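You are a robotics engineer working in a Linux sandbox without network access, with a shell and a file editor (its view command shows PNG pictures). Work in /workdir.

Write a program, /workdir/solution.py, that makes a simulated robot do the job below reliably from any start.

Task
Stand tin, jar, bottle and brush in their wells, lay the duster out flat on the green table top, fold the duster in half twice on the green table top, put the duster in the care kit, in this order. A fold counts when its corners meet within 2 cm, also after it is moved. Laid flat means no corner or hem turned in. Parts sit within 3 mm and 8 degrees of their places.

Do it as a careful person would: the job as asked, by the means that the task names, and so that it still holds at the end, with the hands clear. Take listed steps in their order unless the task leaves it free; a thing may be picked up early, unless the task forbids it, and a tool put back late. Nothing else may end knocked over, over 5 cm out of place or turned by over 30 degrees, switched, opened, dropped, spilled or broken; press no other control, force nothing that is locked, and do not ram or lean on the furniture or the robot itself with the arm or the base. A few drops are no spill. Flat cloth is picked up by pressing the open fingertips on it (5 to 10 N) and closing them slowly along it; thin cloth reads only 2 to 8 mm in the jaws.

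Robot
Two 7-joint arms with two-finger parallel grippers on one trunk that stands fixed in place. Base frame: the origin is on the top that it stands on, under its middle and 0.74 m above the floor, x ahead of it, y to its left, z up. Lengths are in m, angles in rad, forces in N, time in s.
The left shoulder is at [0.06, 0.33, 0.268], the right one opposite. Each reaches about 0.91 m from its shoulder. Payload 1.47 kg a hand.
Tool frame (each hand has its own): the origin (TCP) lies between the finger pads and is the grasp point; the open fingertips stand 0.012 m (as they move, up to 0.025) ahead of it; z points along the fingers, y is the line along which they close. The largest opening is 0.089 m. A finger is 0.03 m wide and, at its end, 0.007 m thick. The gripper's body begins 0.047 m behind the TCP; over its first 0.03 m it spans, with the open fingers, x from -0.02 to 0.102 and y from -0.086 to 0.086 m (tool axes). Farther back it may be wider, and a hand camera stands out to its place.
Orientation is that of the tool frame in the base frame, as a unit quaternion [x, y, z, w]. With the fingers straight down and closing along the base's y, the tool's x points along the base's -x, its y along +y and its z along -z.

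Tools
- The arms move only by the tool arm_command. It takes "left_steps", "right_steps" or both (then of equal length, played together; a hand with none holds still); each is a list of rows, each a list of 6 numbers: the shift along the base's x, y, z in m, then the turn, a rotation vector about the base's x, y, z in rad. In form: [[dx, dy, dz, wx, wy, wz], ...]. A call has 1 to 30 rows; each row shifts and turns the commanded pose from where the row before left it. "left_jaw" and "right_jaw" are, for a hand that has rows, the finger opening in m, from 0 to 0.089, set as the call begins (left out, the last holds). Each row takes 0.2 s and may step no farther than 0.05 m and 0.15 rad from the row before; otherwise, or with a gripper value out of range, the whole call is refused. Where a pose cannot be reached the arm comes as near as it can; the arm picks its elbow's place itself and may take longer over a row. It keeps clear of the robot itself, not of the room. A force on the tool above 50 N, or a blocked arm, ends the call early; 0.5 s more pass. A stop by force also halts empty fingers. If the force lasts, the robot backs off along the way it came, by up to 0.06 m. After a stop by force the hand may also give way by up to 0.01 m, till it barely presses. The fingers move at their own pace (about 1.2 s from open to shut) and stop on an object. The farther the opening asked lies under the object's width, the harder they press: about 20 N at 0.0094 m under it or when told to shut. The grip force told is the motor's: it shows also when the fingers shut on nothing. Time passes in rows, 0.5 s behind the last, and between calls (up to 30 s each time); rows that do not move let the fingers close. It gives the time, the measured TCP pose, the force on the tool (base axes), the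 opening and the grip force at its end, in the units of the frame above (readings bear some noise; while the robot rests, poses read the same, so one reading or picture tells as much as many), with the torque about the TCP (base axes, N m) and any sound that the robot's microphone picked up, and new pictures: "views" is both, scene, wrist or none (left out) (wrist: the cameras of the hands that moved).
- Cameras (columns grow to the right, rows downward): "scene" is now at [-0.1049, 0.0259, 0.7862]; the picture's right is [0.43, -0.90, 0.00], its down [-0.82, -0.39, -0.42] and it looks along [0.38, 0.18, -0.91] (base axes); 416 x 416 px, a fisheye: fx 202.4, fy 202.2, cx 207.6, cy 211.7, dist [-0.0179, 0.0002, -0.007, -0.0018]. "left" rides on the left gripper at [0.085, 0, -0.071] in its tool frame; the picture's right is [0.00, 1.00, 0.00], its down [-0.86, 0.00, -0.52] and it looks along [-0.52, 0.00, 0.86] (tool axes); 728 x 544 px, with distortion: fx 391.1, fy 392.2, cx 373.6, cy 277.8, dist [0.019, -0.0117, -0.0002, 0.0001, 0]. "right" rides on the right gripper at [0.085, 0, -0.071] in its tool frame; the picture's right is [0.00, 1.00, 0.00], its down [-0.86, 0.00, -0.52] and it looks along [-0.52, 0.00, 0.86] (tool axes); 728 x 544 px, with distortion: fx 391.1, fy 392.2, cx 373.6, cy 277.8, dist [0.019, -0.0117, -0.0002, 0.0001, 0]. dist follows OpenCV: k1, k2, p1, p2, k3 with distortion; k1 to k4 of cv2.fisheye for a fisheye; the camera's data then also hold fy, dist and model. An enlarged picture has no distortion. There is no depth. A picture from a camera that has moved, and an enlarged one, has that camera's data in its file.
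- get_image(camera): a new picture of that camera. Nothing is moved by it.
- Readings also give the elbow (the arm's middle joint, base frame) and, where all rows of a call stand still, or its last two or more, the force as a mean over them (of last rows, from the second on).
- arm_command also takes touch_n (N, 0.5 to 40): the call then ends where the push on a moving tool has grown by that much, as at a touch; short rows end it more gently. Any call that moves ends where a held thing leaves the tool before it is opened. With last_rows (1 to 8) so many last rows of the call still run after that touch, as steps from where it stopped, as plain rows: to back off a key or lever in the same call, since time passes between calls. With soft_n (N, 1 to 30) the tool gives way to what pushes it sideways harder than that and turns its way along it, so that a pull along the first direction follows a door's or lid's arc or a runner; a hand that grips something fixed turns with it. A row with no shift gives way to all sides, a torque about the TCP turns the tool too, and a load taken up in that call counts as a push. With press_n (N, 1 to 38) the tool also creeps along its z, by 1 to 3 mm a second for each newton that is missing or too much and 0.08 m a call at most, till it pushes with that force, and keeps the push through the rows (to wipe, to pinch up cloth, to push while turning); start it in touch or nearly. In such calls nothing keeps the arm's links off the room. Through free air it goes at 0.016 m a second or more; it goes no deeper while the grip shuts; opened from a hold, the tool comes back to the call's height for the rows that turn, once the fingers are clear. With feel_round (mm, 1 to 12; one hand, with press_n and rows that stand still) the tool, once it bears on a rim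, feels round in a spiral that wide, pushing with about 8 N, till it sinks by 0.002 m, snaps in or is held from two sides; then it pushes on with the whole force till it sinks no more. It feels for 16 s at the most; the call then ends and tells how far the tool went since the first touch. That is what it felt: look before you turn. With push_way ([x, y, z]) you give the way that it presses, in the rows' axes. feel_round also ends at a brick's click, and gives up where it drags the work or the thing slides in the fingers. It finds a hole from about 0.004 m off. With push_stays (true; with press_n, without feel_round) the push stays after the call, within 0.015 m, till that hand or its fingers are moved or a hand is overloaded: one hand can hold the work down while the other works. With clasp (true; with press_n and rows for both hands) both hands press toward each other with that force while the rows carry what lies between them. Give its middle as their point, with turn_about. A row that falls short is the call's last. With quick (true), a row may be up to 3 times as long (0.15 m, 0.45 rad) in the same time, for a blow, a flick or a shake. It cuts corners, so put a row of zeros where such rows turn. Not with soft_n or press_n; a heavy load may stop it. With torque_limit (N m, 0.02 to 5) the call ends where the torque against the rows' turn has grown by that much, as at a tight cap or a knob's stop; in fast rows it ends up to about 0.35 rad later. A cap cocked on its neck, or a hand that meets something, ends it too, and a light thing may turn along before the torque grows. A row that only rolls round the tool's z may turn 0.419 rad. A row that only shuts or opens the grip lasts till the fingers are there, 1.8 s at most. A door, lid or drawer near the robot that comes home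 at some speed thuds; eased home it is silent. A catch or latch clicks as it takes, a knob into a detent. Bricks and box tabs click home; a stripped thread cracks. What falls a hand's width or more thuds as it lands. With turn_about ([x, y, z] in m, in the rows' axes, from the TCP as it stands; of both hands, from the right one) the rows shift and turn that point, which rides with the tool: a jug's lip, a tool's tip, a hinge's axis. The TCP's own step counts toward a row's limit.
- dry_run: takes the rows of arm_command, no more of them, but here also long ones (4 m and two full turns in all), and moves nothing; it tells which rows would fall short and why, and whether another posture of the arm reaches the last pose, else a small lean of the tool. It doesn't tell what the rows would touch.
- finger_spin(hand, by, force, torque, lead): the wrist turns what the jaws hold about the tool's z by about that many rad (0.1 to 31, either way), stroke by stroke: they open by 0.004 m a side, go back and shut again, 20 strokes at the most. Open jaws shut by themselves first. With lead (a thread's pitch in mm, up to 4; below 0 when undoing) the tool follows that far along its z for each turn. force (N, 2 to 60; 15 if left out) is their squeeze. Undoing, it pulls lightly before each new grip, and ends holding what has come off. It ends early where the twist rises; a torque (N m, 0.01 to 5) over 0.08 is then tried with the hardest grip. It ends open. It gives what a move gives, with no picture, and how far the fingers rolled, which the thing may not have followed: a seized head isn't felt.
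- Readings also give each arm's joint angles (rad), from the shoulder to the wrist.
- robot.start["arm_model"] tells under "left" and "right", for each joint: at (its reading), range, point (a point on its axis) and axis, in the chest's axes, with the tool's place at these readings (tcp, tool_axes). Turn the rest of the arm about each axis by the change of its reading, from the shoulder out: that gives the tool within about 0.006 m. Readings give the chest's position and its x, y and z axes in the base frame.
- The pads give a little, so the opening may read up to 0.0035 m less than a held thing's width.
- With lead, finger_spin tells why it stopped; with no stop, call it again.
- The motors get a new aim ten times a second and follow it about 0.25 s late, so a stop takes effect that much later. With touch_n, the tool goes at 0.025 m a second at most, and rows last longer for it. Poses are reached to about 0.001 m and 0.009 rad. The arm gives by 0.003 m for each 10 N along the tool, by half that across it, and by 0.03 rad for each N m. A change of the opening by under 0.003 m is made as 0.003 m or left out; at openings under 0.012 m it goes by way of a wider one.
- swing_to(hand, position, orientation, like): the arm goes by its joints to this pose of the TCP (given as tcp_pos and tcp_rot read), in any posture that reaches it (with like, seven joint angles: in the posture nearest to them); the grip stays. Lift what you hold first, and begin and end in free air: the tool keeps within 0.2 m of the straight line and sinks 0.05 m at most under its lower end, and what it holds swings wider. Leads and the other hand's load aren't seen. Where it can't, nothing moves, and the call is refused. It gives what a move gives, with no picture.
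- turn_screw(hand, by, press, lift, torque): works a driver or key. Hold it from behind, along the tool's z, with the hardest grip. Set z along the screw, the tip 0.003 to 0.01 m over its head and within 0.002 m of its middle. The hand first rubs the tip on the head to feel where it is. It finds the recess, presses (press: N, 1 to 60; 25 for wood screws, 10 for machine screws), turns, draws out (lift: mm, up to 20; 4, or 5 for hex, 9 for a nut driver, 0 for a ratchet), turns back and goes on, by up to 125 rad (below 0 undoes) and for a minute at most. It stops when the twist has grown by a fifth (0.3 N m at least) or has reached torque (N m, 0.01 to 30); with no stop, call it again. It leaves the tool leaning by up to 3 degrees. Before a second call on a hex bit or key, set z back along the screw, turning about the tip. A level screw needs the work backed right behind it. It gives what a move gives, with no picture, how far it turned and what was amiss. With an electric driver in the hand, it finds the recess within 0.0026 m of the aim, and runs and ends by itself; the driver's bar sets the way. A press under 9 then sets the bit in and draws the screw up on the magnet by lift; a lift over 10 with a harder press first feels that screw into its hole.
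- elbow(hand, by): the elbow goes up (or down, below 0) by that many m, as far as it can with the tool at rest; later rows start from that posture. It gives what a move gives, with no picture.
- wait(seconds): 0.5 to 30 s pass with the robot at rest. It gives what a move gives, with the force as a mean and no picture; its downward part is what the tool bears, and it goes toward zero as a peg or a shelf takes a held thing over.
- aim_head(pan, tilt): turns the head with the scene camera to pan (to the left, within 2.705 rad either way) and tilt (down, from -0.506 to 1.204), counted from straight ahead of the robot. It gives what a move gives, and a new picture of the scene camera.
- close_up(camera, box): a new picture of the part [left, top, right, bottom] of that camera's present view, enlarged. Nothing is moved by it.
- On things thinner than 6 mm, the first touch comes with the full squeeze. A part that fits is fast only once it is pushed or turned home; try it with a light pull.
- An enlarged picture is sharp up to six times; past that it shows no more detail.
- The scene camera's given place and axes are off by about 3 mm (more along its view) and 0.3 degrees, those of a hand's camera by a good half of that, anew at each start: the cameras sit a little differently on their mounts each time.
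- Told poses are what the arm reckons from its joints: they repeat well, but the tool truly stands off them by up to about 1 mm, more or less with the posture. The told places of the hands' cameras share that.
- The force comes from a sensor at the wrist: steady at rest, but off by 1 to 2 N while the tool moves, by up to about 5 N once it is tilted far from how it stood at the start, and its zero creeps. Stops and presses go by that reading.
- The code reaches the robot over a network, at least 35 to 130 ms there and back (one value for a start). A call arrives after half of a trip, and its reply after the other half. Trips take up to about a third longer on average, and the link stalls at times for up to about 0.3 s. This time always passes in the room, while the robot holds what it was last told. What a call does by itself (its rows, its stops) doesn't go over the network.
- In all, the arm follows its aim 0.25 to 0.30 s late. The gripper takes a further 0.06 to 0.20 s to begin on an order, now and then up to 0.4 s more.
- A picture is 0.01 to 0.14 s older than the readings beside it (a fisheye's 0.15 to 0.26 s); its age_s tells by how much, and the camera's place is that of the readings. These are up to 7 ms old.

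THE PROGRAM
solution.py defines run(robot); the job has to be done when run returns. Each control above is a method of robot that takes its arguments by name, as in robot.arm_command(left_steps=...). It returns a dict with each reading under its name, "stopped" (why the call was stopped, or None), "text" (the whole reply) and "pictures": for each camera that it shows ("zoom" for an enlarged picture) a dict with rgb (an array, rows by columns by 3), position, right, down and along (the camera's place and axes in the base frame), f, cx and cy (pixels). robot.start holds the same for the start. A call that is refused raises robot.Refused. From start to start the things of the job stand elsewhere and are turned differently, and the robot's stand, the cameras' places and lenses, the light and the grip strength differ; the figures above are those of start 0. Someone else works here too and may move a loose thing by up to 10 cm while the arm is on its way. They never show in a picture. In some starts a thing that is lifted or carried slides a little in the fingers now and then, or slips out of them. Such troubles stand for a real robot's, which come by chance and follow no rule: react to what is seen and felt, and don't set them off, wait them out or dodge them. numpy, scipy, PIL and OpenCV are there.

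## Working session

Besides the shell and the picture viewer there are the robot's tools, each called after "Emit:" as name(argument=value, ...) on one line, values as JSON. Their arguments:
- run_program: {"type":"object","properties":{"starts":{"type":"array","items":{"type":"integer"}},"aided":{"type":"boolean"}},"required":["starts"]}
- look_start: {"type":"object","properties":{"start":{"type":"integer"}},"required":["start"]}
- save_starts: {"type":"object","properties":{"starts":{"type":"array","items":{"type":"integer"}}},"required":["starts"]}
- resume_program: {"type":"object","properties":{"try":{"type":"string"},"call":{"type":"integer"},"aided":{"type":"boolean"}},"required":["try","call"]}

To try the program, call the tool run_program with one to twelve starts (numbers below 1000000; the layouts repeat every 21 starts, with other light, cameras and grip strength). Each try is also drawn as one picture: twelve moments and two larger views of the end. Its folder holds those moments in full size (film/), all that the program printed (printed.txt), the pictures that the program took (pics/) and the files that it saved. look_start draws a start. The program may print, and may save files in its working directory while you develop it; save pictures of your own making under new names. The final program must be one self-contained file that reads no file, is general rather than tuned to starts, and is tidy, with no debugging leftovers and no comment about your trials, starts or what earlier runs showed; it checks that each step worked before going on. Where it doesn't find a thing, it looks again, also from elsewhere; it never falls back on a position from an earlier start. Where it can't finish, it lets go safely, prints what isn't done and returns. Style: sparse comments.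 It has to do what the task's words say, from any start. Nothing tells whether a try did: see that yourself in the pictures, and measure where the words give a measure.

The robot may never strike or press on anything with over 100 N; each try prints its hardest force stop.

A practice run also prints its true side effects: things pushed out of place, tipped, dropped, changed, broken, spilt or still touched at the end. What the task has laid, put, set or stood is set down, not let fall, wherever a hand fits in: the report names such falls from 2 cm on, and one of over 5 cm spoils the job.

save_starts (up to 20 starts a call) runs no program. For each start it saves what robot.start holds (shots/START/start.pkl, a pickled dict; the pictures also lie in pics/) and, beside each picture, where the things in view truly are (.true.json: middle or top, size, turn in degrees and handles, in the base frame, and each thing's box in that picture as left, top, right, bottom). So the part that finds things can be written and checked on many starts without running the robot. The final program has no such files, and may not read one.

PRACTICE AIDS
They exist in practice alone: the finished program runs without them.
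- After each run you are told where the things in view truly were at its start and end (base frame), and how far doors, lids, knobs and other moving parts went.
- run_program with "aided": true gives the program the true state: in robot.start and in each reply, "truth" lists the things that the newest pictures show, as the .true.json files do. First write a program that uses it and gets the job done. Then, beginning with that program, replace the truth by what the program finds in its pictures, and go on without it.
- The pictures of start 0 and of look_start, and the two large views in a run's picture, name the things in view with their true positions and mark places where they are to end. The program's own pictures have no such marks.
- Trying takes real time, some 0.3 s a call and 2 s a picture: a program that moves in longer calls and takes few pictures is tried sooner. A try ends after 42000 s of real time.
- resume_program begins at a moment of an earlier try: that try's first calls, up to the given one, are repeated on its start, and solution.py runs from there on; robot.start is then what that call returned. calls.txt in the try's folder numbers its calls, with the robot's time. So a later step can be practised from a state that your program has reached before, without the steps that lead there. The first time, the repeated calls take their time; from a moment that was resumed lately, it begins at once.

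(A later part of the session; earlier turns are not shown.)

```bash
cd /workdir && cat src/80_flatten.py
```

```text
# ---------------------------------------------------------------- laying the duster flat

SPAN, HANG = 0.214, 0.25
# How far from the far edge a draw toward the robot may end; the first leaves nothing hanging over it.
INWARD = (0.265, 0.2, 0.17)
PATIENCE = 3600


def lane(rig, least=0.12):
    """The middle of the free strip of table beside the kit."""
    edge = placed(KIT_HALF * np.array([[1, 1], [1, -1], [-1, 1], [-1, -1]]), rig.kit)[:, 1].max()
    return max(edge + SIDE / 2 + 0.025, least)


class Grip:
    """A pinch in the midst of the cloth; the ridge that it raises runs along out."""

    force, low, clear, jaw = 9, 0.016, 0.36, 0.06

    def __init__(self, point, yaw):
        self.point, self.yaw, self.out = point, yaw, heading(yaw)

    def approach(self, rig, hand):
        return [level(rig, hand, at(self.point, z), self.yaw, opening)
                for z, opening in ((0.06, self.jaw), (self.low, self.jaw), (0.035, 0.0))]


class Hold(Grip):
    """A pinch across a corner. Its ridge keeps the tip from drooping, so that it does not land tucked under."""

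    force, low, clear, jaw = 8, 0.008, 0.2, 0.046

    def __init__(self, corner, flip):
        depth = np.interp(np.degrees(corner.angle), [50, 90, 140], [0.048, 0.041, 0.03])
        super().__init__(corner.point + depth * corner.inward, angle_of(-corner.inward) + flip * np.pi)
        self.out = -corner.inward


def holds_at(corner):
    return [Hold(corner, flip) for flip in (0, 1)]


class Lay:
    """The way of two hands that hang the cloth from a corner each and draw it onto the table, the same face up.
    Toward the robot it is drawn in over the table's far edge, which turns out what is tucked under."""

    def __init__(self, rig, corners, margin=0.0):
        across = corners["left"].point - corners["right"].point
        self.rig, self.width = rig, norm(across)
        self.centre, self.turn = corners["right"].point + across / 2, wrap(np.pi / 2 - angle_of(across))
        self.way = np.sign(sum(corner.inward for corner in corners.values()) @ perp(across))
        self.hang, self.end = HANG if self.way > 0 else rig.table[1] - 0.06, rig.table[1] - margin
        self.left_over = (INWARD[0] - margin) * (self.way < 0)

    def out(self, hand):
        return unit([self.way, SIGN[hand]])

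    def pose(self, hand, hold, share, centre, z, span):
        change = self.turn + wrap(angle_of(self.out(hand)) - angle_of(hold.out) - self.turn)
        point = centre + SIGN[hand] * span / 2 * heading(np.pi / 2 - (1 - share) * self.turn)
        return (leaning if z > 0.05 else level)(self.rig, hand, at(point, z), hold.yaw + share * change)

    def lift(self, hand, hold):
        hang, span = np.array([self.hang, lane(self.rig)]), np.clip(self.width - 0.095, 0.1, 0.2)
        return [self.pose(hand, hold, share, self.centre + (hang - self.centre) * share ** 2, z, span)
                for share, z in ((0.1, 0.17), (0.55, 0.27), (1, 0.3))]

    def draw(self, hand, hold, span, wipe):
        edge = self.rig.table[1]
        path = ((edge + 0.015, 0.29), (edge + 0.015, 0.14), (edge - 0.1, 0.045)) if wipe else ((self.hang, 0.26),)
        return [self.pose(hand, hold, 1, np.array([x, lane(self.rig)]), z, span)
                for x, z in path + ((self.end + 0.012 * self.way, 0.03), (self.end, 0.008))]

    def errand(self, hand, hold):
        poses = hold.approach(self.rig, hand) + self.lift(hand, hold) + self.draw(hand, hold, SPAN, self.way < 0)
        aside = at(0.024 * self.out(hand) + [0.02 * self.way, 0], 0.0)
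        poses += [(poses[-1][0] + aside + z * UP, poses[-1][1]) for z in (0.0, 0.08)]
        return Errand(self.rig, hand, poses, hold.jaw, True)


def lays(rig, pair, margins):
    """The ways to lay the cloth from this pair of corners, the best first."""
    choices = [(Lay(rig, corners), corners) for corners in (dict(zip(HANDS, pair[::order])) for order in (1, -1))]
    for rough, corners in sorted(choices, key=lambda choice: abs(choice[0].turn) + 0.6 * choice[0].way):
        for lay in (Lay(rig, corners, margin) for margin in margins.get(rough.way, ()) if abs(rough.turn) < 2.3):
            options = [[(hold, lay.errand(hand, hold)) for hold in holds_at(corners[hand])] for hand in HANDS]
            for (left, first), (right, second) in itertools.product(*options):
                yield lay, dict(zip(HANDS, (left, right))), [first, second]


def spread(rig, pair, margins):
    """Hang the cloth from two corners and draw it onto the table. Gives where they lie then, or None if the hands cannot get at them."""
    for lay, holds, errands in lays(rig, pair, margins):
        if get_ready(rig, errands):
            break
    else:
        return None
    print('lay', lay.way, lay.way, round(lay.turn, 2), f'{np.degrees(lay.turn):.0f}', lay.left_over)
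    take_up(rig, errands, Hold.force)
    convey(rig, *stops_of(errands)[3:7])
    span = tighten(rig, norm(holds["left"].point - holds["right"].point) - 0.025, SPAN)
    wipe = lay.way < 0 and all(holding(rig, hand) for hand in HANDS) and any(firm(rig, hand) for hand in HANDS)
    print('span', round(span, 3), wipe, [(rig.opening(h), rig.state[h + '_finger_force']) for h in HANDS])
    convey(rig, *(dict(zip(HANDS, poses)) for poses in zip(*(lay.draw(hand, holds[hand], span, wipe) for hand in HANDS))))
    unpinch(rig, {hand: lay.out(hand) for hand in HANDS}, Hold.jaw + 0.002, 6, np.array([-0.02, 0.0]) if lay.way < 0 else np.zeros(2))
    held, spot = [tips(rig, hand)[:2] for hand in HANDS], np.array([lay.end + 0.08, lane(rig), 0.0])
    shift = np.array([-lay.left_over, 0.0]) * bool(lay.left_over and slide(rig, [spot, spot - [lay.left_over, 0, 0]]))
    rig.cloth = np.array([[lay.end - 0.11 * lay.way, lane(rig)]]) + shift
    return [point + shift for point in held]


def draw_out(rig, holds, ways):
    """Hang the cloth from one of these holds and draw it onto the table. False if no hand can get at any."""
    far, near = rig.table[1] - 0.1, rig.table[1] - 0.33
    for way, hand, hold in itertools.product(ways, HANDS[::-1], holds):
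        start, end = (near - 0.03, far) if way > 0 else (far, near)
        yaw = hold.yaw + wrap(angle_of([way, 0]) - angle_of(hold.out))
        poses = hold.approach(rig, hand) + [leaning(rig, hand, at(hold.point, hold.clear), hold.yaw)]
        poses += [leaning(rig, hand, np.array([start, lane(rig), z]), yaw) for z in (0.42, 0.35)]
        poses += [level(rig, hand, np.array([end + t * way, lane(rig), z]), yaw)
                  for t, z in ((0.012, 0.03), (0, 0.008), (0.03, 0.008), (0.03, 0.09))]
        errands = [Errand(rig, hand, poses, hold.jaw)]
        if get_ready(rig, errands):
            take_up(rig, errands, hold.force)
            convey(rig, *stops_of(errands)[3:-2])
            unpinch(rig, {hand: np.array([way, 0.0])}, hold.jaw, 6)
            rig.cloth = np.array([[(far + near) / 2, lane(rig)]])
            return True
    return False


def fetch(rig, outline):
    """Take the cloth wherever the fingers fit, and draw it onto the free part of the table."""
    points = outline.points[outline.depth[outline.mask] > 0.015]
    points = points[points[:, 0] < rig.table[1] - 0.05]
    picks = points[rig.chance.permutation(len(points))[:24]]
    return any(draw_out(rig, [Grip(point, rig.kit[2] + k * np.pi / 2) for k in range(4)], (1, -1)) for point in picks)


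def promise(outline, a, b, held):
    """Roughly the log odds that two corners of the outline are neighbouring corners of the cloth:
    one stands far out, they face each other and little of the rim lies between them."""
    span, between = b.point - a.point, abs(wrap(2 * np.pi * (b.index - a.index) / len(outline.rim)))
    again = all(was_held(corner, held) for corner in (a, b)) and outline.share < (0.9 if (a.point + span / 2)[0] < outline.centre[0] else 0.6)
    return (25 * max(norm(corner.point - outline.centre) for corner in (a, b)) + 0.4 * np.log(a.quality * b.quality) - again
            + 2 * min(a.inward @ unit(span), -b.inward @ unit(span)) - 1.7 * between - 80 * max(norm(span) - SIDE - 0.002, 0))


def was_held(corner, held):
    return any(norm(corner.point - point) < 0.07 for point in held)


def best_pairs(rig, outline, held):
    pairs = [(a, b) for a, b in itertools.combinations(outline.corners, 2) if 0.22 < norm(a.point - b.point) < SIDE + 0.04]
    return sorted(pairs, key=lambda pair: rig.chance.normal(0, 0.12) - promise(outline, *pair, held))[:5]


def home(rig):
    return np.array([rig.edge - 0.165, lane(rig) + 0.01])


def turning_place(rig):
    """Where the cloth can turn clear of the kit and the table's edge."""
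    return np.array([max(rig.edge - 0.205, 0.378), lane(rig) + 0.04])


def square_up(rig, start, goal):
    """Slide the cloth with one hand from one (x, y, yaw) to another."""
    turning = [at(turning_place(rig), start[2] * share) for share in (1, 0.5, 0)] * bool(abs(start[2]) > 0.4)
    stops = [start, *turning, goal]
    if not (slide(rig, stops) or turning and all(slide(rig, leg) for leg in (stops[:3], stops[2:]))):
        return False
    rig.cloth = goal[None, :2]
    return True


def turning_legs(rig, outline, yaw):
    """The legs in which two hands bring the flat cloth home, with the side that faces yaw turned away from the robot."""
    middle, count = outline.gaps()[0], 1 + int(abs(yaw) > 1.9)
    if abs(yaw) < 0.1 and norm(middle - home(rig)) < 0.012:
        return []
    ways, half = perp(heading((np.arange(count) + 0.5) * yaw / count).T), yaw / count / 2
    radii = np.linspace(0.09 / max(np.cos(half), abs(np.sin(half))), 0.09, 5)
    radius = next((r for r in radii if outline.inside(middle + r * np.vstack([ways, -ways])).min() > 0.035), 0.085)
    legs = [[[*turning_place(rig), angle, radius] for angle in np.linspace(half, -half, 5) if abs(yaw) > 0.4] for _ in range(count)]
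    legs[0].insert(0, [*middle, half, radius])
    legs[-1].append([*home(rig), -half, radius])
    return legs


def bring_home(rig, outline, yaw, wipe):
    """Turn the side that faces yaw away from the robot. To wipe it, slide it out over the table's far edge and back,
    which turns out what is tucked under it. Two hands keep the cloth smooth where one may pleat it."""
    (x, y), legs = home(rig), turning_legs(rig, outline, yaw)
    legs += [[[x + ahead, y, 0, 0.09] for ahead in leg] for leg in ((-0.02, 0.1), (0.04, -0.085))] * wipe
    if not (slide(rig, *legs) or slide(rig, *(np.array(leg)[:, :3] for leg in legs))):
        return False
    rig.cloth = home(rig)[None]
    return True


def bend_back(rig, outline):
    """A corner that stands up springs back when pressed: pinch it and bend it over the other way."""
    shortfalls = outline.shortfalls()
    corner = outline.frame()[shortfalls.argmax()]
    out = unit(corner - outline.centre)
    hinge = corner - max(shortfalls.max(), 0.0205) * out
    way = ((0, 0.06, 0.044), (0, 0.007, 0.044), (-0.004, 0.02, 0), (-0.03, 0.05, 0), (-0.06, 0.052, 0), (-0.09, 0.035, 0),
           (-0.06, 0.052, 0), (-0.03, 0.05, 0), (0.002, 0.018, 0))
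    for hand, yaw in itertools.product(HANDS, angle_of(out) + np.array([1, -1]) * np.pi / 2):
        R = down(yaw, pitch_for(rig, hand, at(hinge, 0.0), yaw))
        errands = [Errand(rig, hand, [tip_pose(at(hinge + t * out, z), R, opening) for t, z, opening in way], 0.044)]
        if get_ready(rig, errands):
            descend(rig, stops_of(errands)[2])
            for jaw in (0.005, 0.0):
                rig.set_jaws({hand: jaw})
            if holding(rig, hand):
                convey(rig, *stops_of(errands)[3:], step=0.02)
            rig.set_jaws({hand: 0.04})
            rig.shift(hand, 0.06 * UP, step=0.02)
            return True
    return False


def suspect_hem(outline, wiped):
    """The way that a hem faces under which cloth may be tucked, or None. A corner is wiped with the hem that ends there on the right."""
    def fresh(yaw, spread):
        return (np.abs(wrap(yaw - wiped)) > spread).all()

    _, yaws, gaps = outline.gaps()
    hems = [(gap, yaw) for gap, yaw in zip(gaps, yaws) if fresh(yaw, 0.7) and gap > max(0.0008, 0.5 * gaps.max())]
    hems = hems if outline.widths().min() < 0.277 else []
    corners = [(shortfall, angle_of(point - outline.centre)) for shortfall, point in zip(outline.shortfalls(), outline.frame())]
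    corners = [(shortfall, way) for shortfall, way in corners if shortfall > 0.0065 and fresh(way, 1.2)]
    if corners and not (hems and max(hems)[0] > 0.002):
        return yaws[np.abs(wrap(yaws - max(corners)[1] - np.pi / 4)).argmin()]
    return max(hems)[1] if hems else None


def best_front(outline):
    """The way that the side faces which is best folded over. A curled corner does least harm at the near left, where it ends lowest."""
    def cost(yaw):
        order = np.argsort([wrap(angle_of(point - outline.centre) - yaw) for point in outline.frame()])
        return np.maximum(outline.shortfalls()[order] - 0.004, 0) @ [0.5, 1, 1, 0.15] + 0.0005 * abs(yaw)

    return min(outline.gaps()[1], key=cost)


def tidy(rig, outline, patience):
    """Turn out the hems and corners of a cloth that lies nearly flat; gives its outline and whether it is flat now."""
    wiped, bends, turns = np.zeros(0), 0, 0
    while outline.share > 0.86 and np.abs(outline.size() - SIDE + 0.006).max() < 0.032:
        yaw, flat = suspect_hem(outline, wiped), outline.share > 0.955 and outline.widths().min() > 0.275 - 0.002 * patience
        if yaw is not None:
            if not bring_home(rig, outline, yaw, True):
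                break
            wiped = np.r_[wiped - yaw, 0.0]
        elif outline.shortfalls().max() > 0.0135:
            if bends > 1 or not bend_back(rig, outline):
                break
            bends += 1
        elif flat and not turns and abs(yaw := best_front(outline)) > 0.4 and bring_home(rig, outline, yaw, False):
            wiped, turns = wiped - yaw, 1
        else:
            return outline, flat
        outline = measure(rig, 0.46)
    return outline, False


def present(rig, outline, pair, margins, x, yaw):
    """Slide the cloth till these corners are at x, with the rest toward yaw. Gives them as they should lie then, or None if it is of no use."""
    points = np.array([corner.point for corner in pair])
    away = perp(unit(points[0] - points[1]))
    deep = outline.points[outline.depth[outline.mask] > min(0.06, outline.depth.max() - 0.005)]
    start = np.r_[deep[cdist(deep, [outline.centre]).argmin()], wrap(angle_of(away * (away @ (pair[0].inward + pair[1].inward))) - yaw)]
    goal, pair = at([x, home(rig)[1]] - local(points.mean(0), start), 0.0), copy.deepcopy(pair)
    for corner in pair:
        corner.point, corner.inward = placed(local(corner.point, start), goal), heading(angle_of(corner.inward) - start[2])
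    if outline.depth.max() < 0.04 or abs(start[2]) < 0.3 and norm(start[:2] - goal[:2]) < 0.03:
        return None
    if not any(rehearse(rig, errands) for *_, errands in lays(rig, pair, margins)):
        return None
    if not square_up(rig, start, goal):
        raise Retry("no hand can slide the duster")
    return pair


def spread_best(rig, outline, held):
    """Spread the cloth from the best pair of corners that the hands can get at, where it lies or after a slide."""
    inward, either = {-1: INWARD}, {-1: INWARD, 1: [0.12 if outline.share < 0.6 else 0.085]}
    thorough = [(inward, None), (inward, (rig.edge - 0.3, 0.0)), (inward, (rig.edge - 0.25, 0.0))]
    quick = [(either, None), (either, (rig.edge - 0.07, np.pi))]
    for pair, (margins, station) in itertools.product(best_pairs(rig, outline, held), thorough + quick if outline.share > 0.5 else quick + thorough[1:]):
        if station is None and (laid := spread(rig, pair, margins)):
            return laid
        if station and (expected := present(rig, outline, pair, margins, *station)):
            outline = overlook(rig)
            a, b = (min(outline.corners, key=lambda corner: norm(corner.point - wanted.point)) for wanted in expected)
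            for choice in [(a, b)] * (a is not b) + best_pairs(rig, outline, []):
                if laid := spread(rig, choice, either):
                    return laid
            raise Retry("the hands cannot get at the duster's corners")
    return None


def lay_anew(rig, outline, held, one_handed):
    """Hang the cloth from its best corners and lay it down; gives the points where it was let go."""
    if box(KIT_HALF)(local(outline.points, rig.kit)).mean() > 0.3 and fetch(rig, outline):
        return []
    if not one_handed and (laid := spread_best(rig, outline, held)):
        return laid
    corners = sorted(outline.corners, key=lambda corner: corner.quality ** 2 * norm(corner.point - outline.centre)
                     * rig.chance.uniform(0.8, 1.0) * (0.2 if was_held(corner, held) else 1.0), reverse=True)
    if not any(draw_out(rig, holds_at(corner), (1, -1) if corner.inward[0] < 0 else (-1, 1)) for corner in corners):
        fetch(rig, outline)
    return [min((tips(rig, hand) for hand in HANDS), key=lambda tip: tip[2])[:2]]


def flatten(rig, anew=False):
    """Gives the outline of the duster, laid flat; with anew it is laid afresh, however it lies."""
    best, stalls, held, near_misses = 0.0, 0, [], 0
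    while rig.state["clock"] < PATIENCE:
        try:
            outline = overlook(rig)
            if not anew and outline.share > 0.86:
                outline, flat = tidy(rig, outline, min(near_misses, 4))
                if flat:
                    return outline
                near_misses, held = near_misses + (outline.share > 0.96), []
            best, stalls = (outline.share, 0) if outline.share > best + 0.05 else (best, stalls + 1)
            anew, held = False, lay_anew(rig, outline, held, outline.share < 0.27 or stalls > (3 if outline.share < 0.6 else 6))
            best *= len(held) == 2
        except Retry as trouble:
            print(trouble)
            release(rig)
    raise GiveUp("the duster is not laid flat")
```

```bash
cd /workdir && cat dev/pk.py dev/zs.py dev/fl7.py; sed -n 1,80p dev/watch.py
```

```text
exec(open('/workdir/dev/smoke.py').read().split("if __name__")[0])
from harness import rec
import re
mm=lambda v:str((np.array(v)*1000).round().astype(int).tolist()).replace(' ','')
T=[]
for d in sorted(glob.glob('/workdir/runs/'+sys.argv[1]+'_*')):
    L=pickle.load(open(d+'/log.pkl','rb')) if os.path.exists(d+'/log.pkl') else []; X=open(d+'/trace.txt').read().split('\n')
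    for k,e in enumerate(L):
        if e.get('stage') in('strip','packet','tray'):
            b=L[k-1]; ops=[re.findall(r'o=([\d.]+)/',l) for l in X if l.startswith('[') and b['n']<int(l[1:].split()[0])<e['n'] and ' L n=' in l and ' R n=' in l]
            edge=0.5995 if b['table'][1]>0.57 else 0.5495; C=np.array(b['truth']['own_corners']); A=np.array(e['truth']['own_corners'])
            print(d[-3:],e['stage'],'/'.join(f'{float(v)*1000:.1f}' for v in ops[1]),*(('edge',mm(C-[edge,C[:,1].mean(),0]),'->',mm(A-A.mean(0)*[1,1,0]),round(cdist(A,A).max()*1000)) if e['stage']!='strip' else ()))
        if e.get('stage')=='packet': pk=e
        if e.get('stage')=='tray':
            for x in (pk,b,e):
                p=rec(d+'/'+x['pic'])[0]; v=View(p); g=plan_grid(outline_of(x).centre,0.11,0.00075)
                im=np.ascontiguousarray(v.pixels(p['rgb'],v.project(at(g,0.005)))[::-1,::-1]); cv2.putText(im,f"{d[-3:]} {x['n']}",(3,12),0,0.4,(255,255,255),1)
                for j,c in enumerate(x['truth']['own_corners']): cv2.putText(im,str(j),tuple((((g[-1,-1]-c[:2])/0.00075)[::-1]+[-3,3]).astype(int).tolist()),0,0.35,(0,0,255),1)
                T.append(im)
T+=[T[0]*0]*(-len(T)%6)
cv2.imwrite('/workdir/viz/m.png',np.vstack([np.hstack(T[i:i+6]) for i in range(0,len(T),6)])[...,::-1])
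exec(open('/workdir/dev/zc.py').read().split("\nif __name__")[0])
R=collections.defaultdict(list); t=time.time()
for name,stage,rig,o,near,P in zcases(sys.argv[1]): R[stage].append((round(corner_spread(rig,o,near)*1000),round(cdist(P,P).max()*1000),name))
for k,v in R.items(): print(k,' '.join(f'{a}>{b}({n})' for a,b,n in sorted(v)))
print(time.time()-t)
exec(open('/workdir/dev/fl3.py').read().replace("if __name__=='__main__':","if 0:"))
T=[]
for a in sys.argv[1:]:
    n,lo,hi=a.split(':'); d=sorted(glob.glob(f'/workdir/runs/1[4-9]*_start{n}'))[-1]
    T+=[tile(d,e,0,320) for e in pickle.load(open(d+'/log.pkl','rb')) if int(lo)<=e['n']<=int(hi)]
T=T[:24]; T+=[T[0]*0]*(-len(T)%6)
cv2.imwrite('/workdir/viz/m.png',np.vstack([np.hstack(T[i:i+6]) for i in range(0,len(T),6)]))
# wraps the cloth steps to log what they saw and chose
import pickle, os
harness.quiet(globals())
LOG=[]
def sides_of(quad): return np.linalg.norm(np.roll(quad,-1,0)-quad,axis=1)
def _truth(rig):
    try: return rig.robot.thing('duster')
    except Exception: return None
def _wrap():
    G=globals(); o0=G['overlook']
    def overlook(rig,*a,**k):
        o=o0(rig,*a,**k); t=_truth(rig); cam=[c for c in rig.state['pictures']][0]
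        LOG.append(dict(kit=rig.kit,table=rig.table,mask=np.packbits(o.mask),grid=(o.grid[0,0],o.mask.shape),pic=f'rec/{rig.robot.n:03d}_{cam}.png',n=rig.robot.n,rim=o.rim,area=o.area,corners=[(c.point,c.inward,c.quality) for c in o.corners],truth=t,marks=[],note=''))
        print(f'look n={rig.robot.n} area {o.area/SIDE**2:.3f} sides',(sides_of(o.quad())*1000).round().astype(int),t and t['lies_open'],((o.shortfalls()*1000).round(),(o.widths().min(1)*1000).round(),(o.widths().max(1)*1000).round()) if o.area>0.9*SIDE**2 else ''); save(); return o
    G['overlook']=overlook
    p0=G['pinch']
    def pinch(rig,slides,force,*a,**k):
        if LOG: LOG[-1]['marks']+=[(h,tips(rig,h)[:2]) for h in slides]
        r=p0(rig,slides,force,*a,**k); print('pinched n=',rig.robot.n,[rig.opening(h) for h in slides]); note(' '.join(f'{h[0]}{rig.opening(h)*1000:.1f}'+'w'*(rig.state[h+'_finger_force']<12) for h in slides)); return r
    G['pinch']=pinch
    d0=G['spread']
    def spread(rig,*a):
        ok=d0(rig,*a)
        if not ok: note('x')
        return ok
    G['spread']=spread
    t0=G['tighten']
    def tighten(rig,*a):
        s=t0(rig,*a); note(f's{s*1000:.0f}'); return s
    G['tighten']=tighten
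_p=print
def print(*a):
    _p(*a)
    if a[0]=='lay': note(('F' if a[1]>0 else 'N')+('=' if a[1]==a[2] else 'f')+a[4])
    elif a[0]=='span': note('W'*bool(a[2])+'!'*(min(v[0] for v in a[3])<0.0004))
    elif isinstance(a[0],Retry): note('['+str(a[0])[4:16]+']')
def note(s):
    if LOG: LOG[-1]['note']+=' '+s; save()
def save(): pickle.dump(LOG,open('log.pkl','wb'))
_wrap()
def start(robot):
    robot=harness.Spy(robot); g=Lookout(robot); return robot,g
def resumed(robot):
    """A rig for a resumed try, with the items in their wells."""
    import json
    robot,g=start(robot); robot.tag='cloth'; i=int(os.getcwd().split('start')[-1])%21
    f=pickle.load(open(f'/workdir/shots/{i}/start.pkl','rb')); st=g.state; g.state=f; g.find_table(); g.state=st
    T=json.load(open(f'/workdir/shots/{i}/pics/000_scene.true.json')); T=T if isinstance(T,list) else T.get('things',T)
    k=[t for t in T if t['name']=='care kit' and 'centre' in t][0]; g.kit=np.r_[k['centre'][:2],np.radians(k['yaw'])]
    for it in ITEMS: g.filled.add(it.name); g.note(it,upright(placed(it.well,g.kit),g.kit[2],WELL_FLOOR))
    return robot,g
def snap(g,*cams):
    keep=g.state.get('pictures')
    for c in cams: g.call('get_image',camera=c)
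    g.state['pictures']=keep
def zoom(g,pt,half=45):
    v=g.look('scene'); u=v.project(np.array(pt)); g.call('close_up',camera='scene',box=[int(u[0]-half),int(u[1]-half),int(u[0]+half),int(u[1]+half)])
def corners(robot): return np.array(robot.thing('duster')['own_corners'])
def true_pair(o,robot,which):
    C=corners(robot)[:,:2]; k=np.argsort(C[:,0]); k=k[:2] if which=='near' else k[2:] if which=='far' else which
    return [min(o.corners,key=lambda c:norm(c.point-C[i])) for i in k]
def meet(robot):
    C=corners(robot); d=cdist(C,C)*1000
    pairs=min(([d[0,1],d[2,3]],[d[0,3],d[1,2]]),key=max)
    return f'pairs {np.round(pairs).astype(int).tolist()} all {d.max():.0f} top {robot.thing("duster")["top_z"]}'
def check(g,label,h=0.36):
    o=measure(g,h); r=cv2.minAreaRect(o.rim.astype(np.float32))[1]; m=meet(g.robot)
    print(label,'n=',g.robot.n,m,'box',np.round(np.array(r)*1000)); note(m[6:].split(' top')[0].replace(' ','')); return o
def stage(g,label,hands):
    snap(g,'scene'); p=np.mean([tips(g,h) for h in hands],0)
    print(label,np.round(p*1000).astype(int).tolist(),str(np.round((corners(g.robot)-at(p,0))*1000).astype(int).tolist()).replace(' ',''),(sides_of(corners(g.robot))*1000).round(),[round(float(g.aims[h][1][2,0]),2) for h in hands])
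def stepwise():
    def hang_and_lay(rig,errands,outline,way,force,reach):
        if not errands or not get_ready(rig,errands): return False
        stage(rig,'over',HANDS); take_up(rig,errands,force,tries=2); stage(rig,'pinch',HANDS); S=stops_of(errands)
        play(rig,*S[3:-5],step=0.02); stage(rig,'hang',HANDS)
        play(rig,*S[-5:-1],step=0.02)
        rig.cloth=np.mean([tips(rig,h)[:2] for h in HANDS],0)[None]-0.055*way; tip_over(rig,way,reach); return True
    globals()['hang_and_lay']=hang_and_lay
def rel(g,label,pic=False,half=40):
```

```bash
cd /workdir && python dev/pk.py 144 && cp viz/m.png viz/pk.png && python dev/fl7.py 210:780:941 217:290:400 216:660:716
```

```text
200 strip 1.6/1.6
200 packet 2.0/2.0 edge [[-270,-8,8],[-270,0,8],[16,5,-11],[17,4,-14]] -> [[-1,-6,6],[-2,3,5],[-1,1,7],[3,1,10]] 9
200 tray 3.2/3.2 edge [[24,0,-7],[16,-2,-1],[17,-1,1],[18,2,3]] -> [[7,1,8],[-4,-2,8],[-3,-1,11],[-2,3,14]] 11
210 strip 1.5/1.5
210 packet 2.0/2.0 edge [[21,-1,-11],[16,-2,-6],[-272,5,3],[-268,-1,1]] -> [[-2,2,8],[4,-4,5],[-4,4,1],[2,-2,1]] 11
210 tray 10.0/3.2 edge [[21,1,5],[23,2,1],[15,-4,0],[20,0,-6]] -> [[2,3,10],[3,1,7],[-5,-5,6],[0,2,6]] 11
210 strip 1.5/1.5
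210 packet 2.0/2.5 edge [[-266,-4,15],[-260,-5,1],[20,2,-18],[20,5,-7]] -> [[-3,2,6],[6,-4,1],[-3,0,18],[1,1,12]] 20
210 tray 9.5/2.7 edge [[14,-4,1],[12,8,-12],[17,-3,13],[16,0,6]] -> [[0,-11,11],[-2,15,6],[0,-2,26],[0,-3,19]] 27
213 strip 1.7/1.7
213 packet 2.0/2.0 edge [[18,4,-9],[22,-1,5],[-272,-4,1],[-268,3,1]] -> [[1,1,6],[-2,-4,2],[-1,-1,1],[1,4,1]] 9
213 tray 4.0/3.3 edge [[24,1,-2],[24,-2,-9],[22,0,-9],[18,2,-9]] -> [[1,2,12],[3,-2,7],[-2,-2,6],[-2,1,6]] 8
214 strip 1.6/1.6
214 packet 2.1/2.1 edge [[20,6,-7],[-270,-6,1],[-272,-4,4],[23,6,-3]] -> [[4,-1,10],[-2,-2,1],[-3,0,2],[1,1,5]] 10
214 tray 9.7/3.7 edge [[21,4,4],[19,-1,-8],[19,-2,-3],[17,0,0]] -> [[2,5,15],[5,0,6],[-3,-4,12],[-4,-2,17]] 14
216 strip 1.5/1.5
216 packet 2.0/2.0 edge [[-270,-3,19],[19,5,-3],[25,6,-10],[-258,-8,2]] -> [[-9,5,14],[5,-4,15],[1,-2,15],[4,0,2]] 18
216 tray 11.2/3.5 edge [[13,-9,8],[20,4,4],[18,2,5],[11,2,-7]] -> [[-4,-10,17],[1,4,14],[3,3,15],[0,4,6]] 18
217 strip 1.7/1.7
217 packet 2.0/2.4 edge [[21,2,-3],[-264,-1,1],[-272,-5,3],[23,5,4]] -> [[-6,-2,16],[14,6,1],[6,3,2],[-13,-7,1]] 30
219 strip 1.7/1.7
219 packet 2.0/2.9 edge [[27,3,-1],[23,3,-10],[-262,-7,9],[-264,0,7]] -> [[-4,-7,5],[-2,11,14],[4,-5,1],[2,0,1]] 21
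219 tray 3.5/3.2 edge [[26,-5,0],[12,-2,9],[23,4,-6],[18,2,-4]] -> [[4,-5,15],[-9,1,18],[4,3,6],[1,2,8]] 18
222 strip 1.6/1.6
222 strip 1.6/1.6
222 strip 1.6/1.6
222 strip 1.6/1.6
222 packet 1.9/1.9 edge [[23,0,-7],[14,7,-18],[-264,0,13],[-266,-6,18]] -> [[-1,-4,9],[-3,6,11],[2,1,3],[2,-3,6]] 11
222 tray 4.0/3.2 edge [[24,-1,2],[15,-2,8],[18,2,-3],[23,2,-1]] -> [[1,-2,13],[-3,-1,15],[-1,1,8],[3,2,10]] 8
223 strip 1.6/1.6
223 packet 2.0/2.0 edge [[21,-1,-4],[-270,-2,11],[-272,-2,11],[17,5,-3]] -> [[-3,-2,10],[0,1,6],[-3,1,5],[5,2,9]] 9
223 tray 11.2/3.2 edge [[25,-3,1],[20,0,-4],[21,-3,-5],[21,6,2]] -> [[3,-3,21],[-2,-3,15],[1,-1,12],[-3,7,20]] 12
224 strip 1.5/1.5
224 packet 10.4/2.1 edge [[7,-5,-13],[19,-1,-15],[-264,-4,2],[-272,11,1]] -> [[6,-5,13],[-9,4,6],[5,-6,2],[-2,6,1]] 18
224 tray 9.1/2.9 edge [[22,5,7],[11,-8,5],[20,4,-3],[8,-1,-1]] -> [[6,7,20],[-1,-6,19],[3,1,8],[-9,-4,10]] 21
226 strip 1.6/1.6
226 packet 2.1/2.1 edge [[-264,-4,6],[22,2,-10],[23,2,0],[-266,2,9]] -> [[1,0,1],[0,1,9],[-1,-6,3],[-1,5,2]] 11
226 tray 10.8/3.2 edge [[21,1,-8],[24,1,2],[27,0,-6],[17,-1,-3]] -> [[2,2,6],[1,4,17],[0,-3,9],[-3,-3,6]] 13
```

View /workdir/viz/m.png

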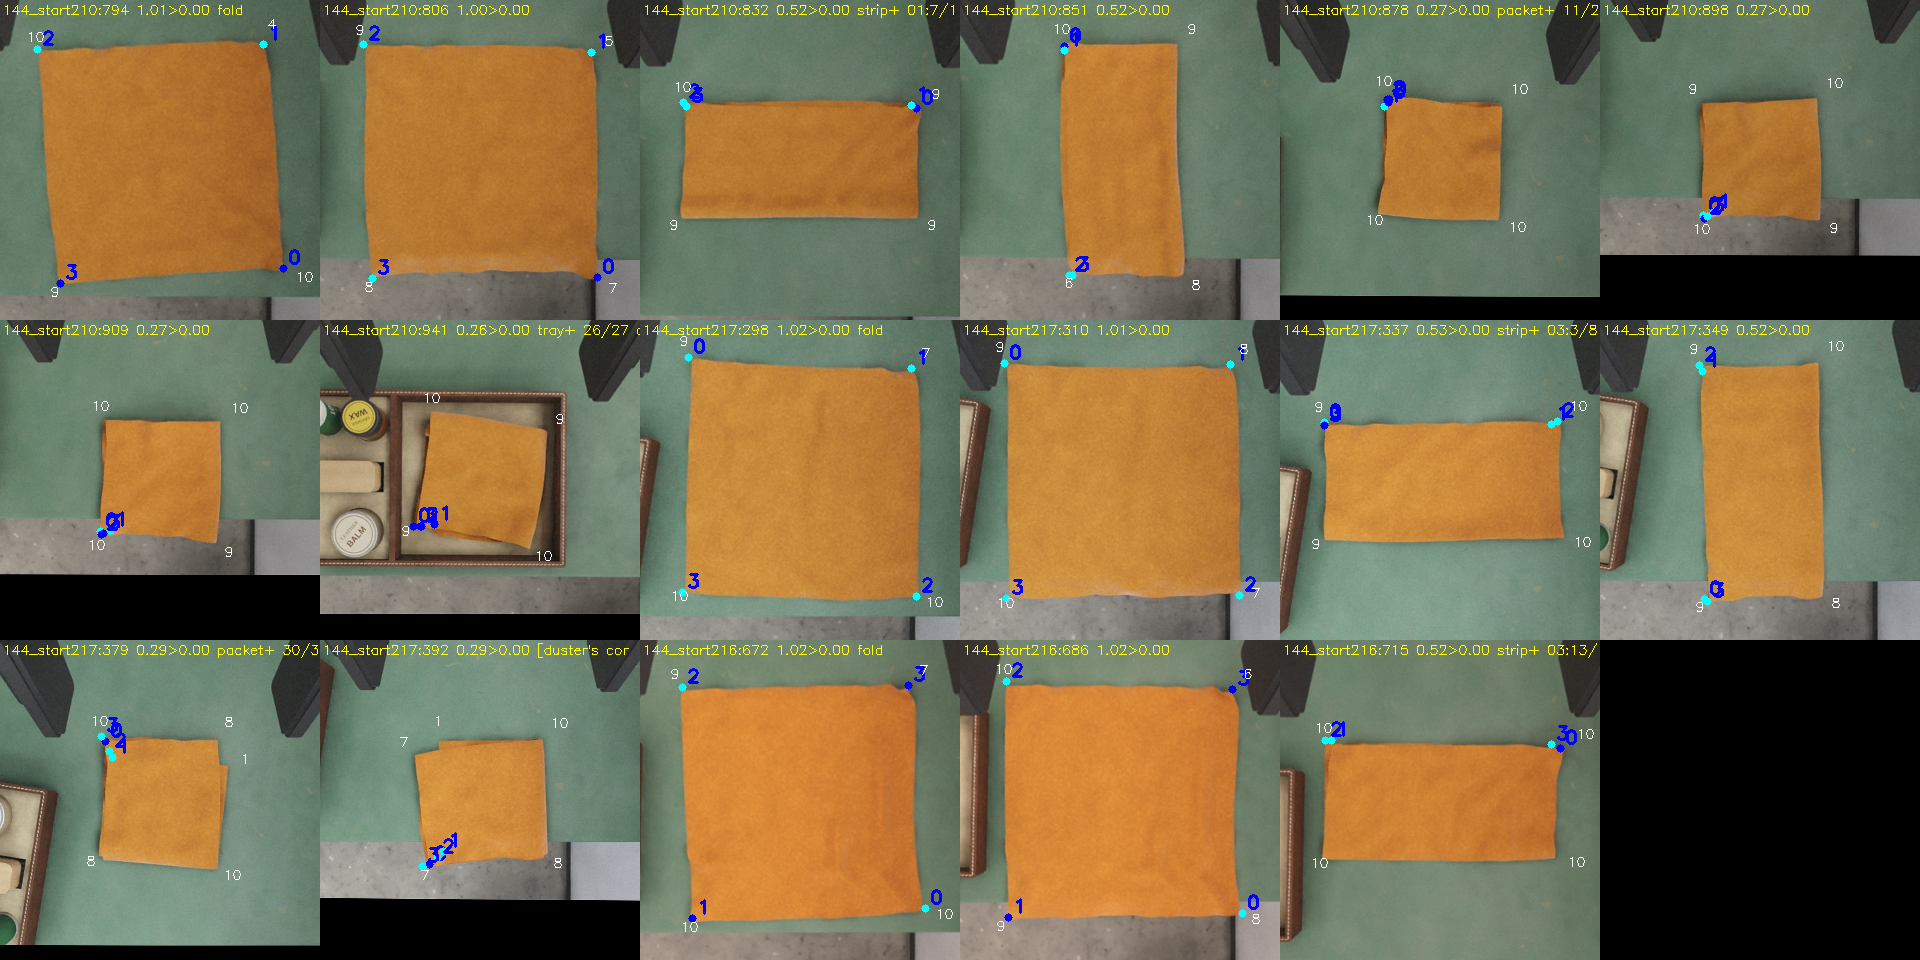

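View /workdir/viz/pk.png

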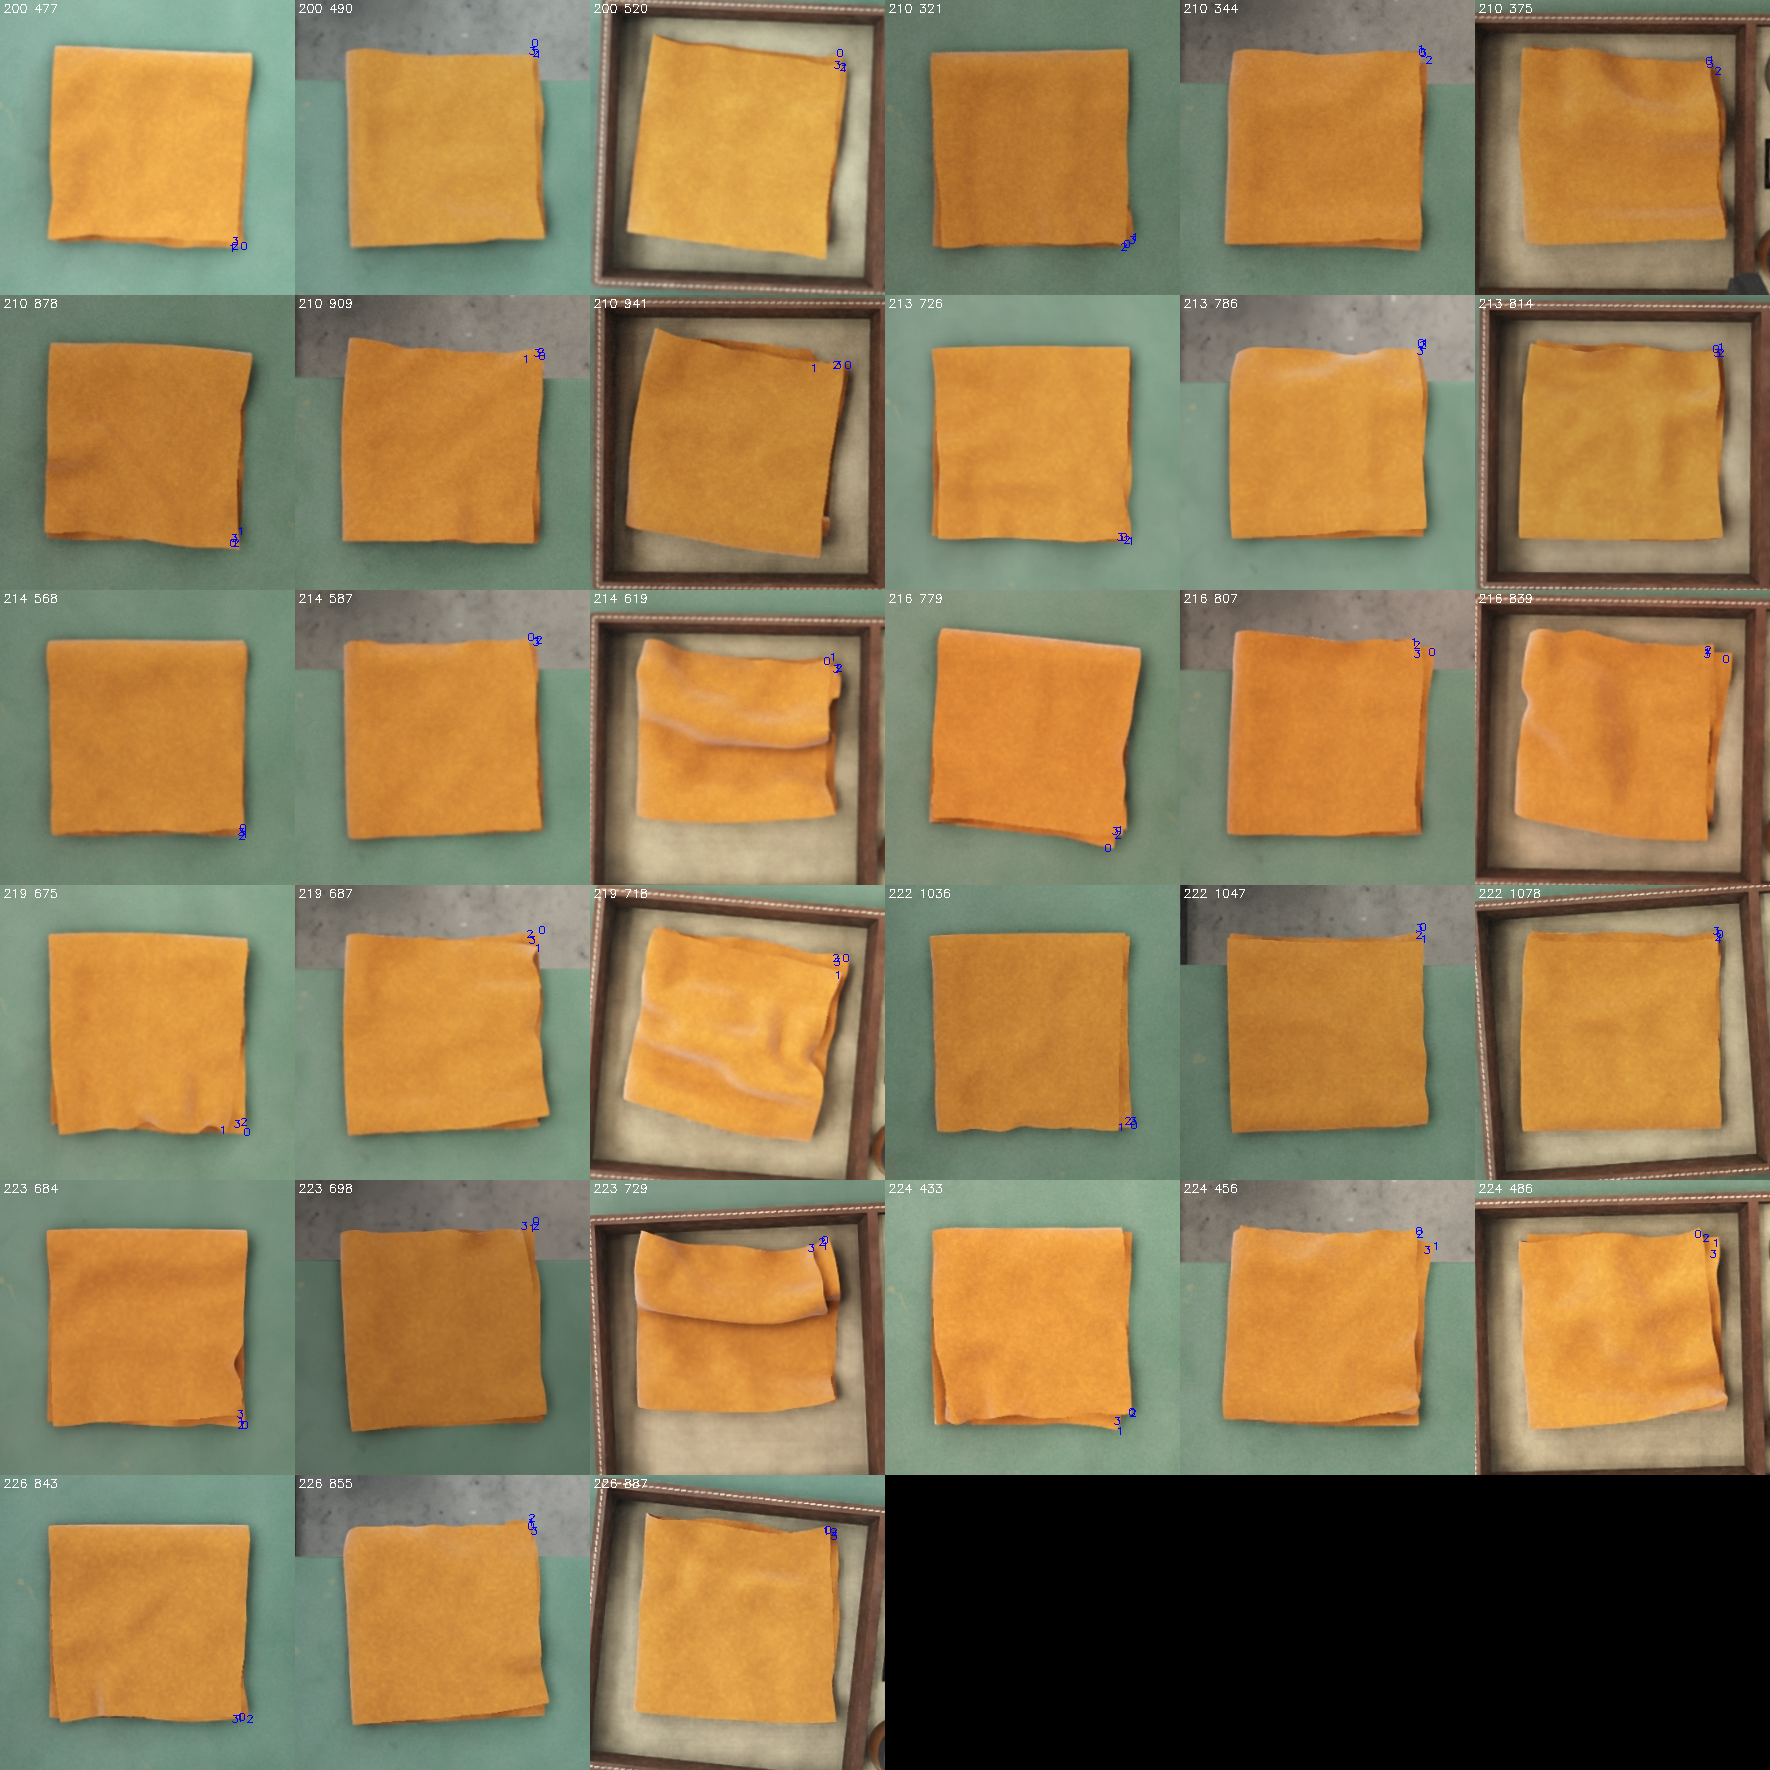

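```bash
cd /workdir; grep -h "CHECK packet\|CHECK tray" runs/1[34][0-9]_*/trace.txt | wc -l; for s in packet tray; do echo == $s; for d in runs/13[5-9]_* runs/14[0-4]_*; do grep -h "^## CHECK $s" $d/trace.txt 2>/dev/null | sed "s|^## CHECK $s|${d#runs/}|" ; done | cut -c1-110; done
```

```text
59
== packet
140_start168 n= 423 excess [10. 14.] fill 1.12 False 1578
140_start171 n= 400 excess [11. 12.] fill 1.11 True 1616
140_start171 n= 1035 excess [11. 11.] fill 1.11 True 5674
140_start174 n= 1121 excess [10. 10.] fill 1.12 True 4652
140_start175 n= 934 excess [13. 17.] fill 1.16 False 4430
140_start177 n= 540 excess [5. 8.] fill 1.07 True 2013
140_start178 n= 486 excess [ 8. 10.] fill 1.1 True 1744
141_start190 n= 584 excess [ 6. 14.] fill 1.07 spread [13] true [37] True 2373
141_start191 n= 401 excess [7. 8.] fill 1.08 spread [3] true [17] True 1466
141_start194 n= 518 excess [ 5. 14.] fill 1.09 spread [12] true [12] True 2188
141_start197 n= 955 excess [10. 13.] fill 1.14 spread [10] true [34] True 3702
141_start199 n= 485 excess [2. 8.] fill 1.07 spread [4] true [12] True 1991
141_start202 n= 1118 excess [ 7. 11.] fill 1.09 spread [7] true [32] True 4611
141_start204 n= 548 excess [5. 9.] fill 1.08 spread [6] true [14] True 2121
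141_start206 n= 541 excess [ 8. 10.] fill 1.11 spread [3] true [22] True 2184
141_start207 n= 752 excess [5. 9.] fill 1.08 spread [1] true [12] True 2904
141_start208 n= 997 excess [ 9. 12.] fill 1.11 spread [1] true [24] True 3933
141_start209 n= 380 excess [7. 7.] fill 1.07 spread [7] true [8] True 1624
141_start209 n= 780 excess [6. 8.] fill 1.08 spread [2] true [20] True 3448
144_start200 n= 477 excess [4. 6.] fill 1.05 spread [5] true [9] True 2061
144_start210 n= 321 excess [5. 5.] fill 1.05 spread [7] true [11] True 1208
144_start210 n= 878 excess [7. 8.] fill 1.07 spread [0] true [20] True 3971
144_start213 n= 726 excess [4. 7.] fill 1.06 spread [4] true [9] True 2459
144_start214 n= 568 excess [4. 8.] fill 1.07 spread [5] true [10] True 2409
144_start216 n= 779 excess [ 6. 11.] fill 1.05 spread [17] true [18] False 3418
144_start217 n= 379 excess [11. 17.] fill 1.13 spread [2] true [30] True 1446
144_start219 n= 675 excess [8. 8.] fill 1.08 spread [17] true [21] False 2757
144_start222 n= 1036 excess [5. 5.] fill 1.04 spread [11] true [11] True 3832
144_start223 n= 684 excess [4. 6.] fill 1.05 spread [9] true [9] True 2596
144_start224 n= 433 excess [6. 8.] fill 1.08 spread [17] true [18] False 1641
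144_start226 n= 843 excess [2. 7.] fill 1.05 spread [5] true [11] True 4214
== tray
140_start171 n= 449 excess [ 4. 11.] fill 1.07 True 1945
140_start171 n= 1081 excess [-4.  7.] fill 0.94 True 6089
140_start174 n= 1165 excess [11. 12.] fill 1.09 True 5079
140_start177 n= 584 excess [6. 6.] fill 0.99 True 2284
140_start178 n= 547 excess [ 6. 11.] fill 1.07 True 2129
141_start190 n= 640 excess [-4.  1.] fill 0.83 spread [1] true [186] True 2677
141_start191 n= 457 excess [5. 5.] fill 1.03 spread [1] true [9] True 1812
141_start194 n= 568 excess [-16.   5.] fill 0.86 spread [37] true [17] False 2479
141_start197 n= 1011 excess [ 7. 10.] fill 1.06 spread [7] true [40] True 3986
141_start199 n= 540 excess [1. 6.] fill 1.0 spread [1] true [19] True 2304
141_start202 n= 1171 excess [-1.  5.] fill 0.97 spread [8] true [27] True 4888
141_start204 n= 596 excess [3. 5.] fill 1.02 spread [2] true [16] True 2376
141_start206 n= 600 excess [4. 8.] fill 1.0 spread [42] true [23] False 2516
141_start207 n= 795 excess [-9.  4.] fill 0.91 spread [46] true [12] False 3164
141_start208 n= 1069 excess [12. 15.] fill 1.08 spread [2] true [130] True 4341
141_start209 n= 433 excess [6. 8.] fill 1.04 spread [11] true [14] True 1915
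141_start209 n= 836 excess [1. 7.] fill 1.01 spread [1] true [17] True 3729
144_start200 n= 520 excess [5. 5.] fill 1.04 spread [11] true [11] True 2312
144_start210 n= 375 excess [1. 7.] fill 0.98 spread [9] true [11] True 1476
144_start210 n= 941 excess [ 7. 10.] fill 1.06 spread [6] true [27] True 4266
144_start213 n= 814 excess [2. 8.] fill 1.02 spread [3] true [8] True 2908
144_start214 n= 619 excess [-12.   7.] fill 0.86 spread [9] true [14] True 2726
144_start216 n= 839 excess [3. 7.] fill 0.99 spread [16] true [18] True 3716
144_start219 n= 718 excess [-1.  4.] fill 0.95 spread [12] true [18] True 3025
144_start222 n= 1078 excess [2. 3.] fill 1.01 spread [3] true [8] True 4097
144_start223 n= 729 excess [-14.   7.] fill 0.85 spread [19] true [12] False 2849
144_start224 n= 486 excess [-1.  5.] fill 0.97 spread [15] true [21] True 1897
144_start226 n= 887 excess [3. 4.] fill 1.0 spread [5] true [13] True 4451
```

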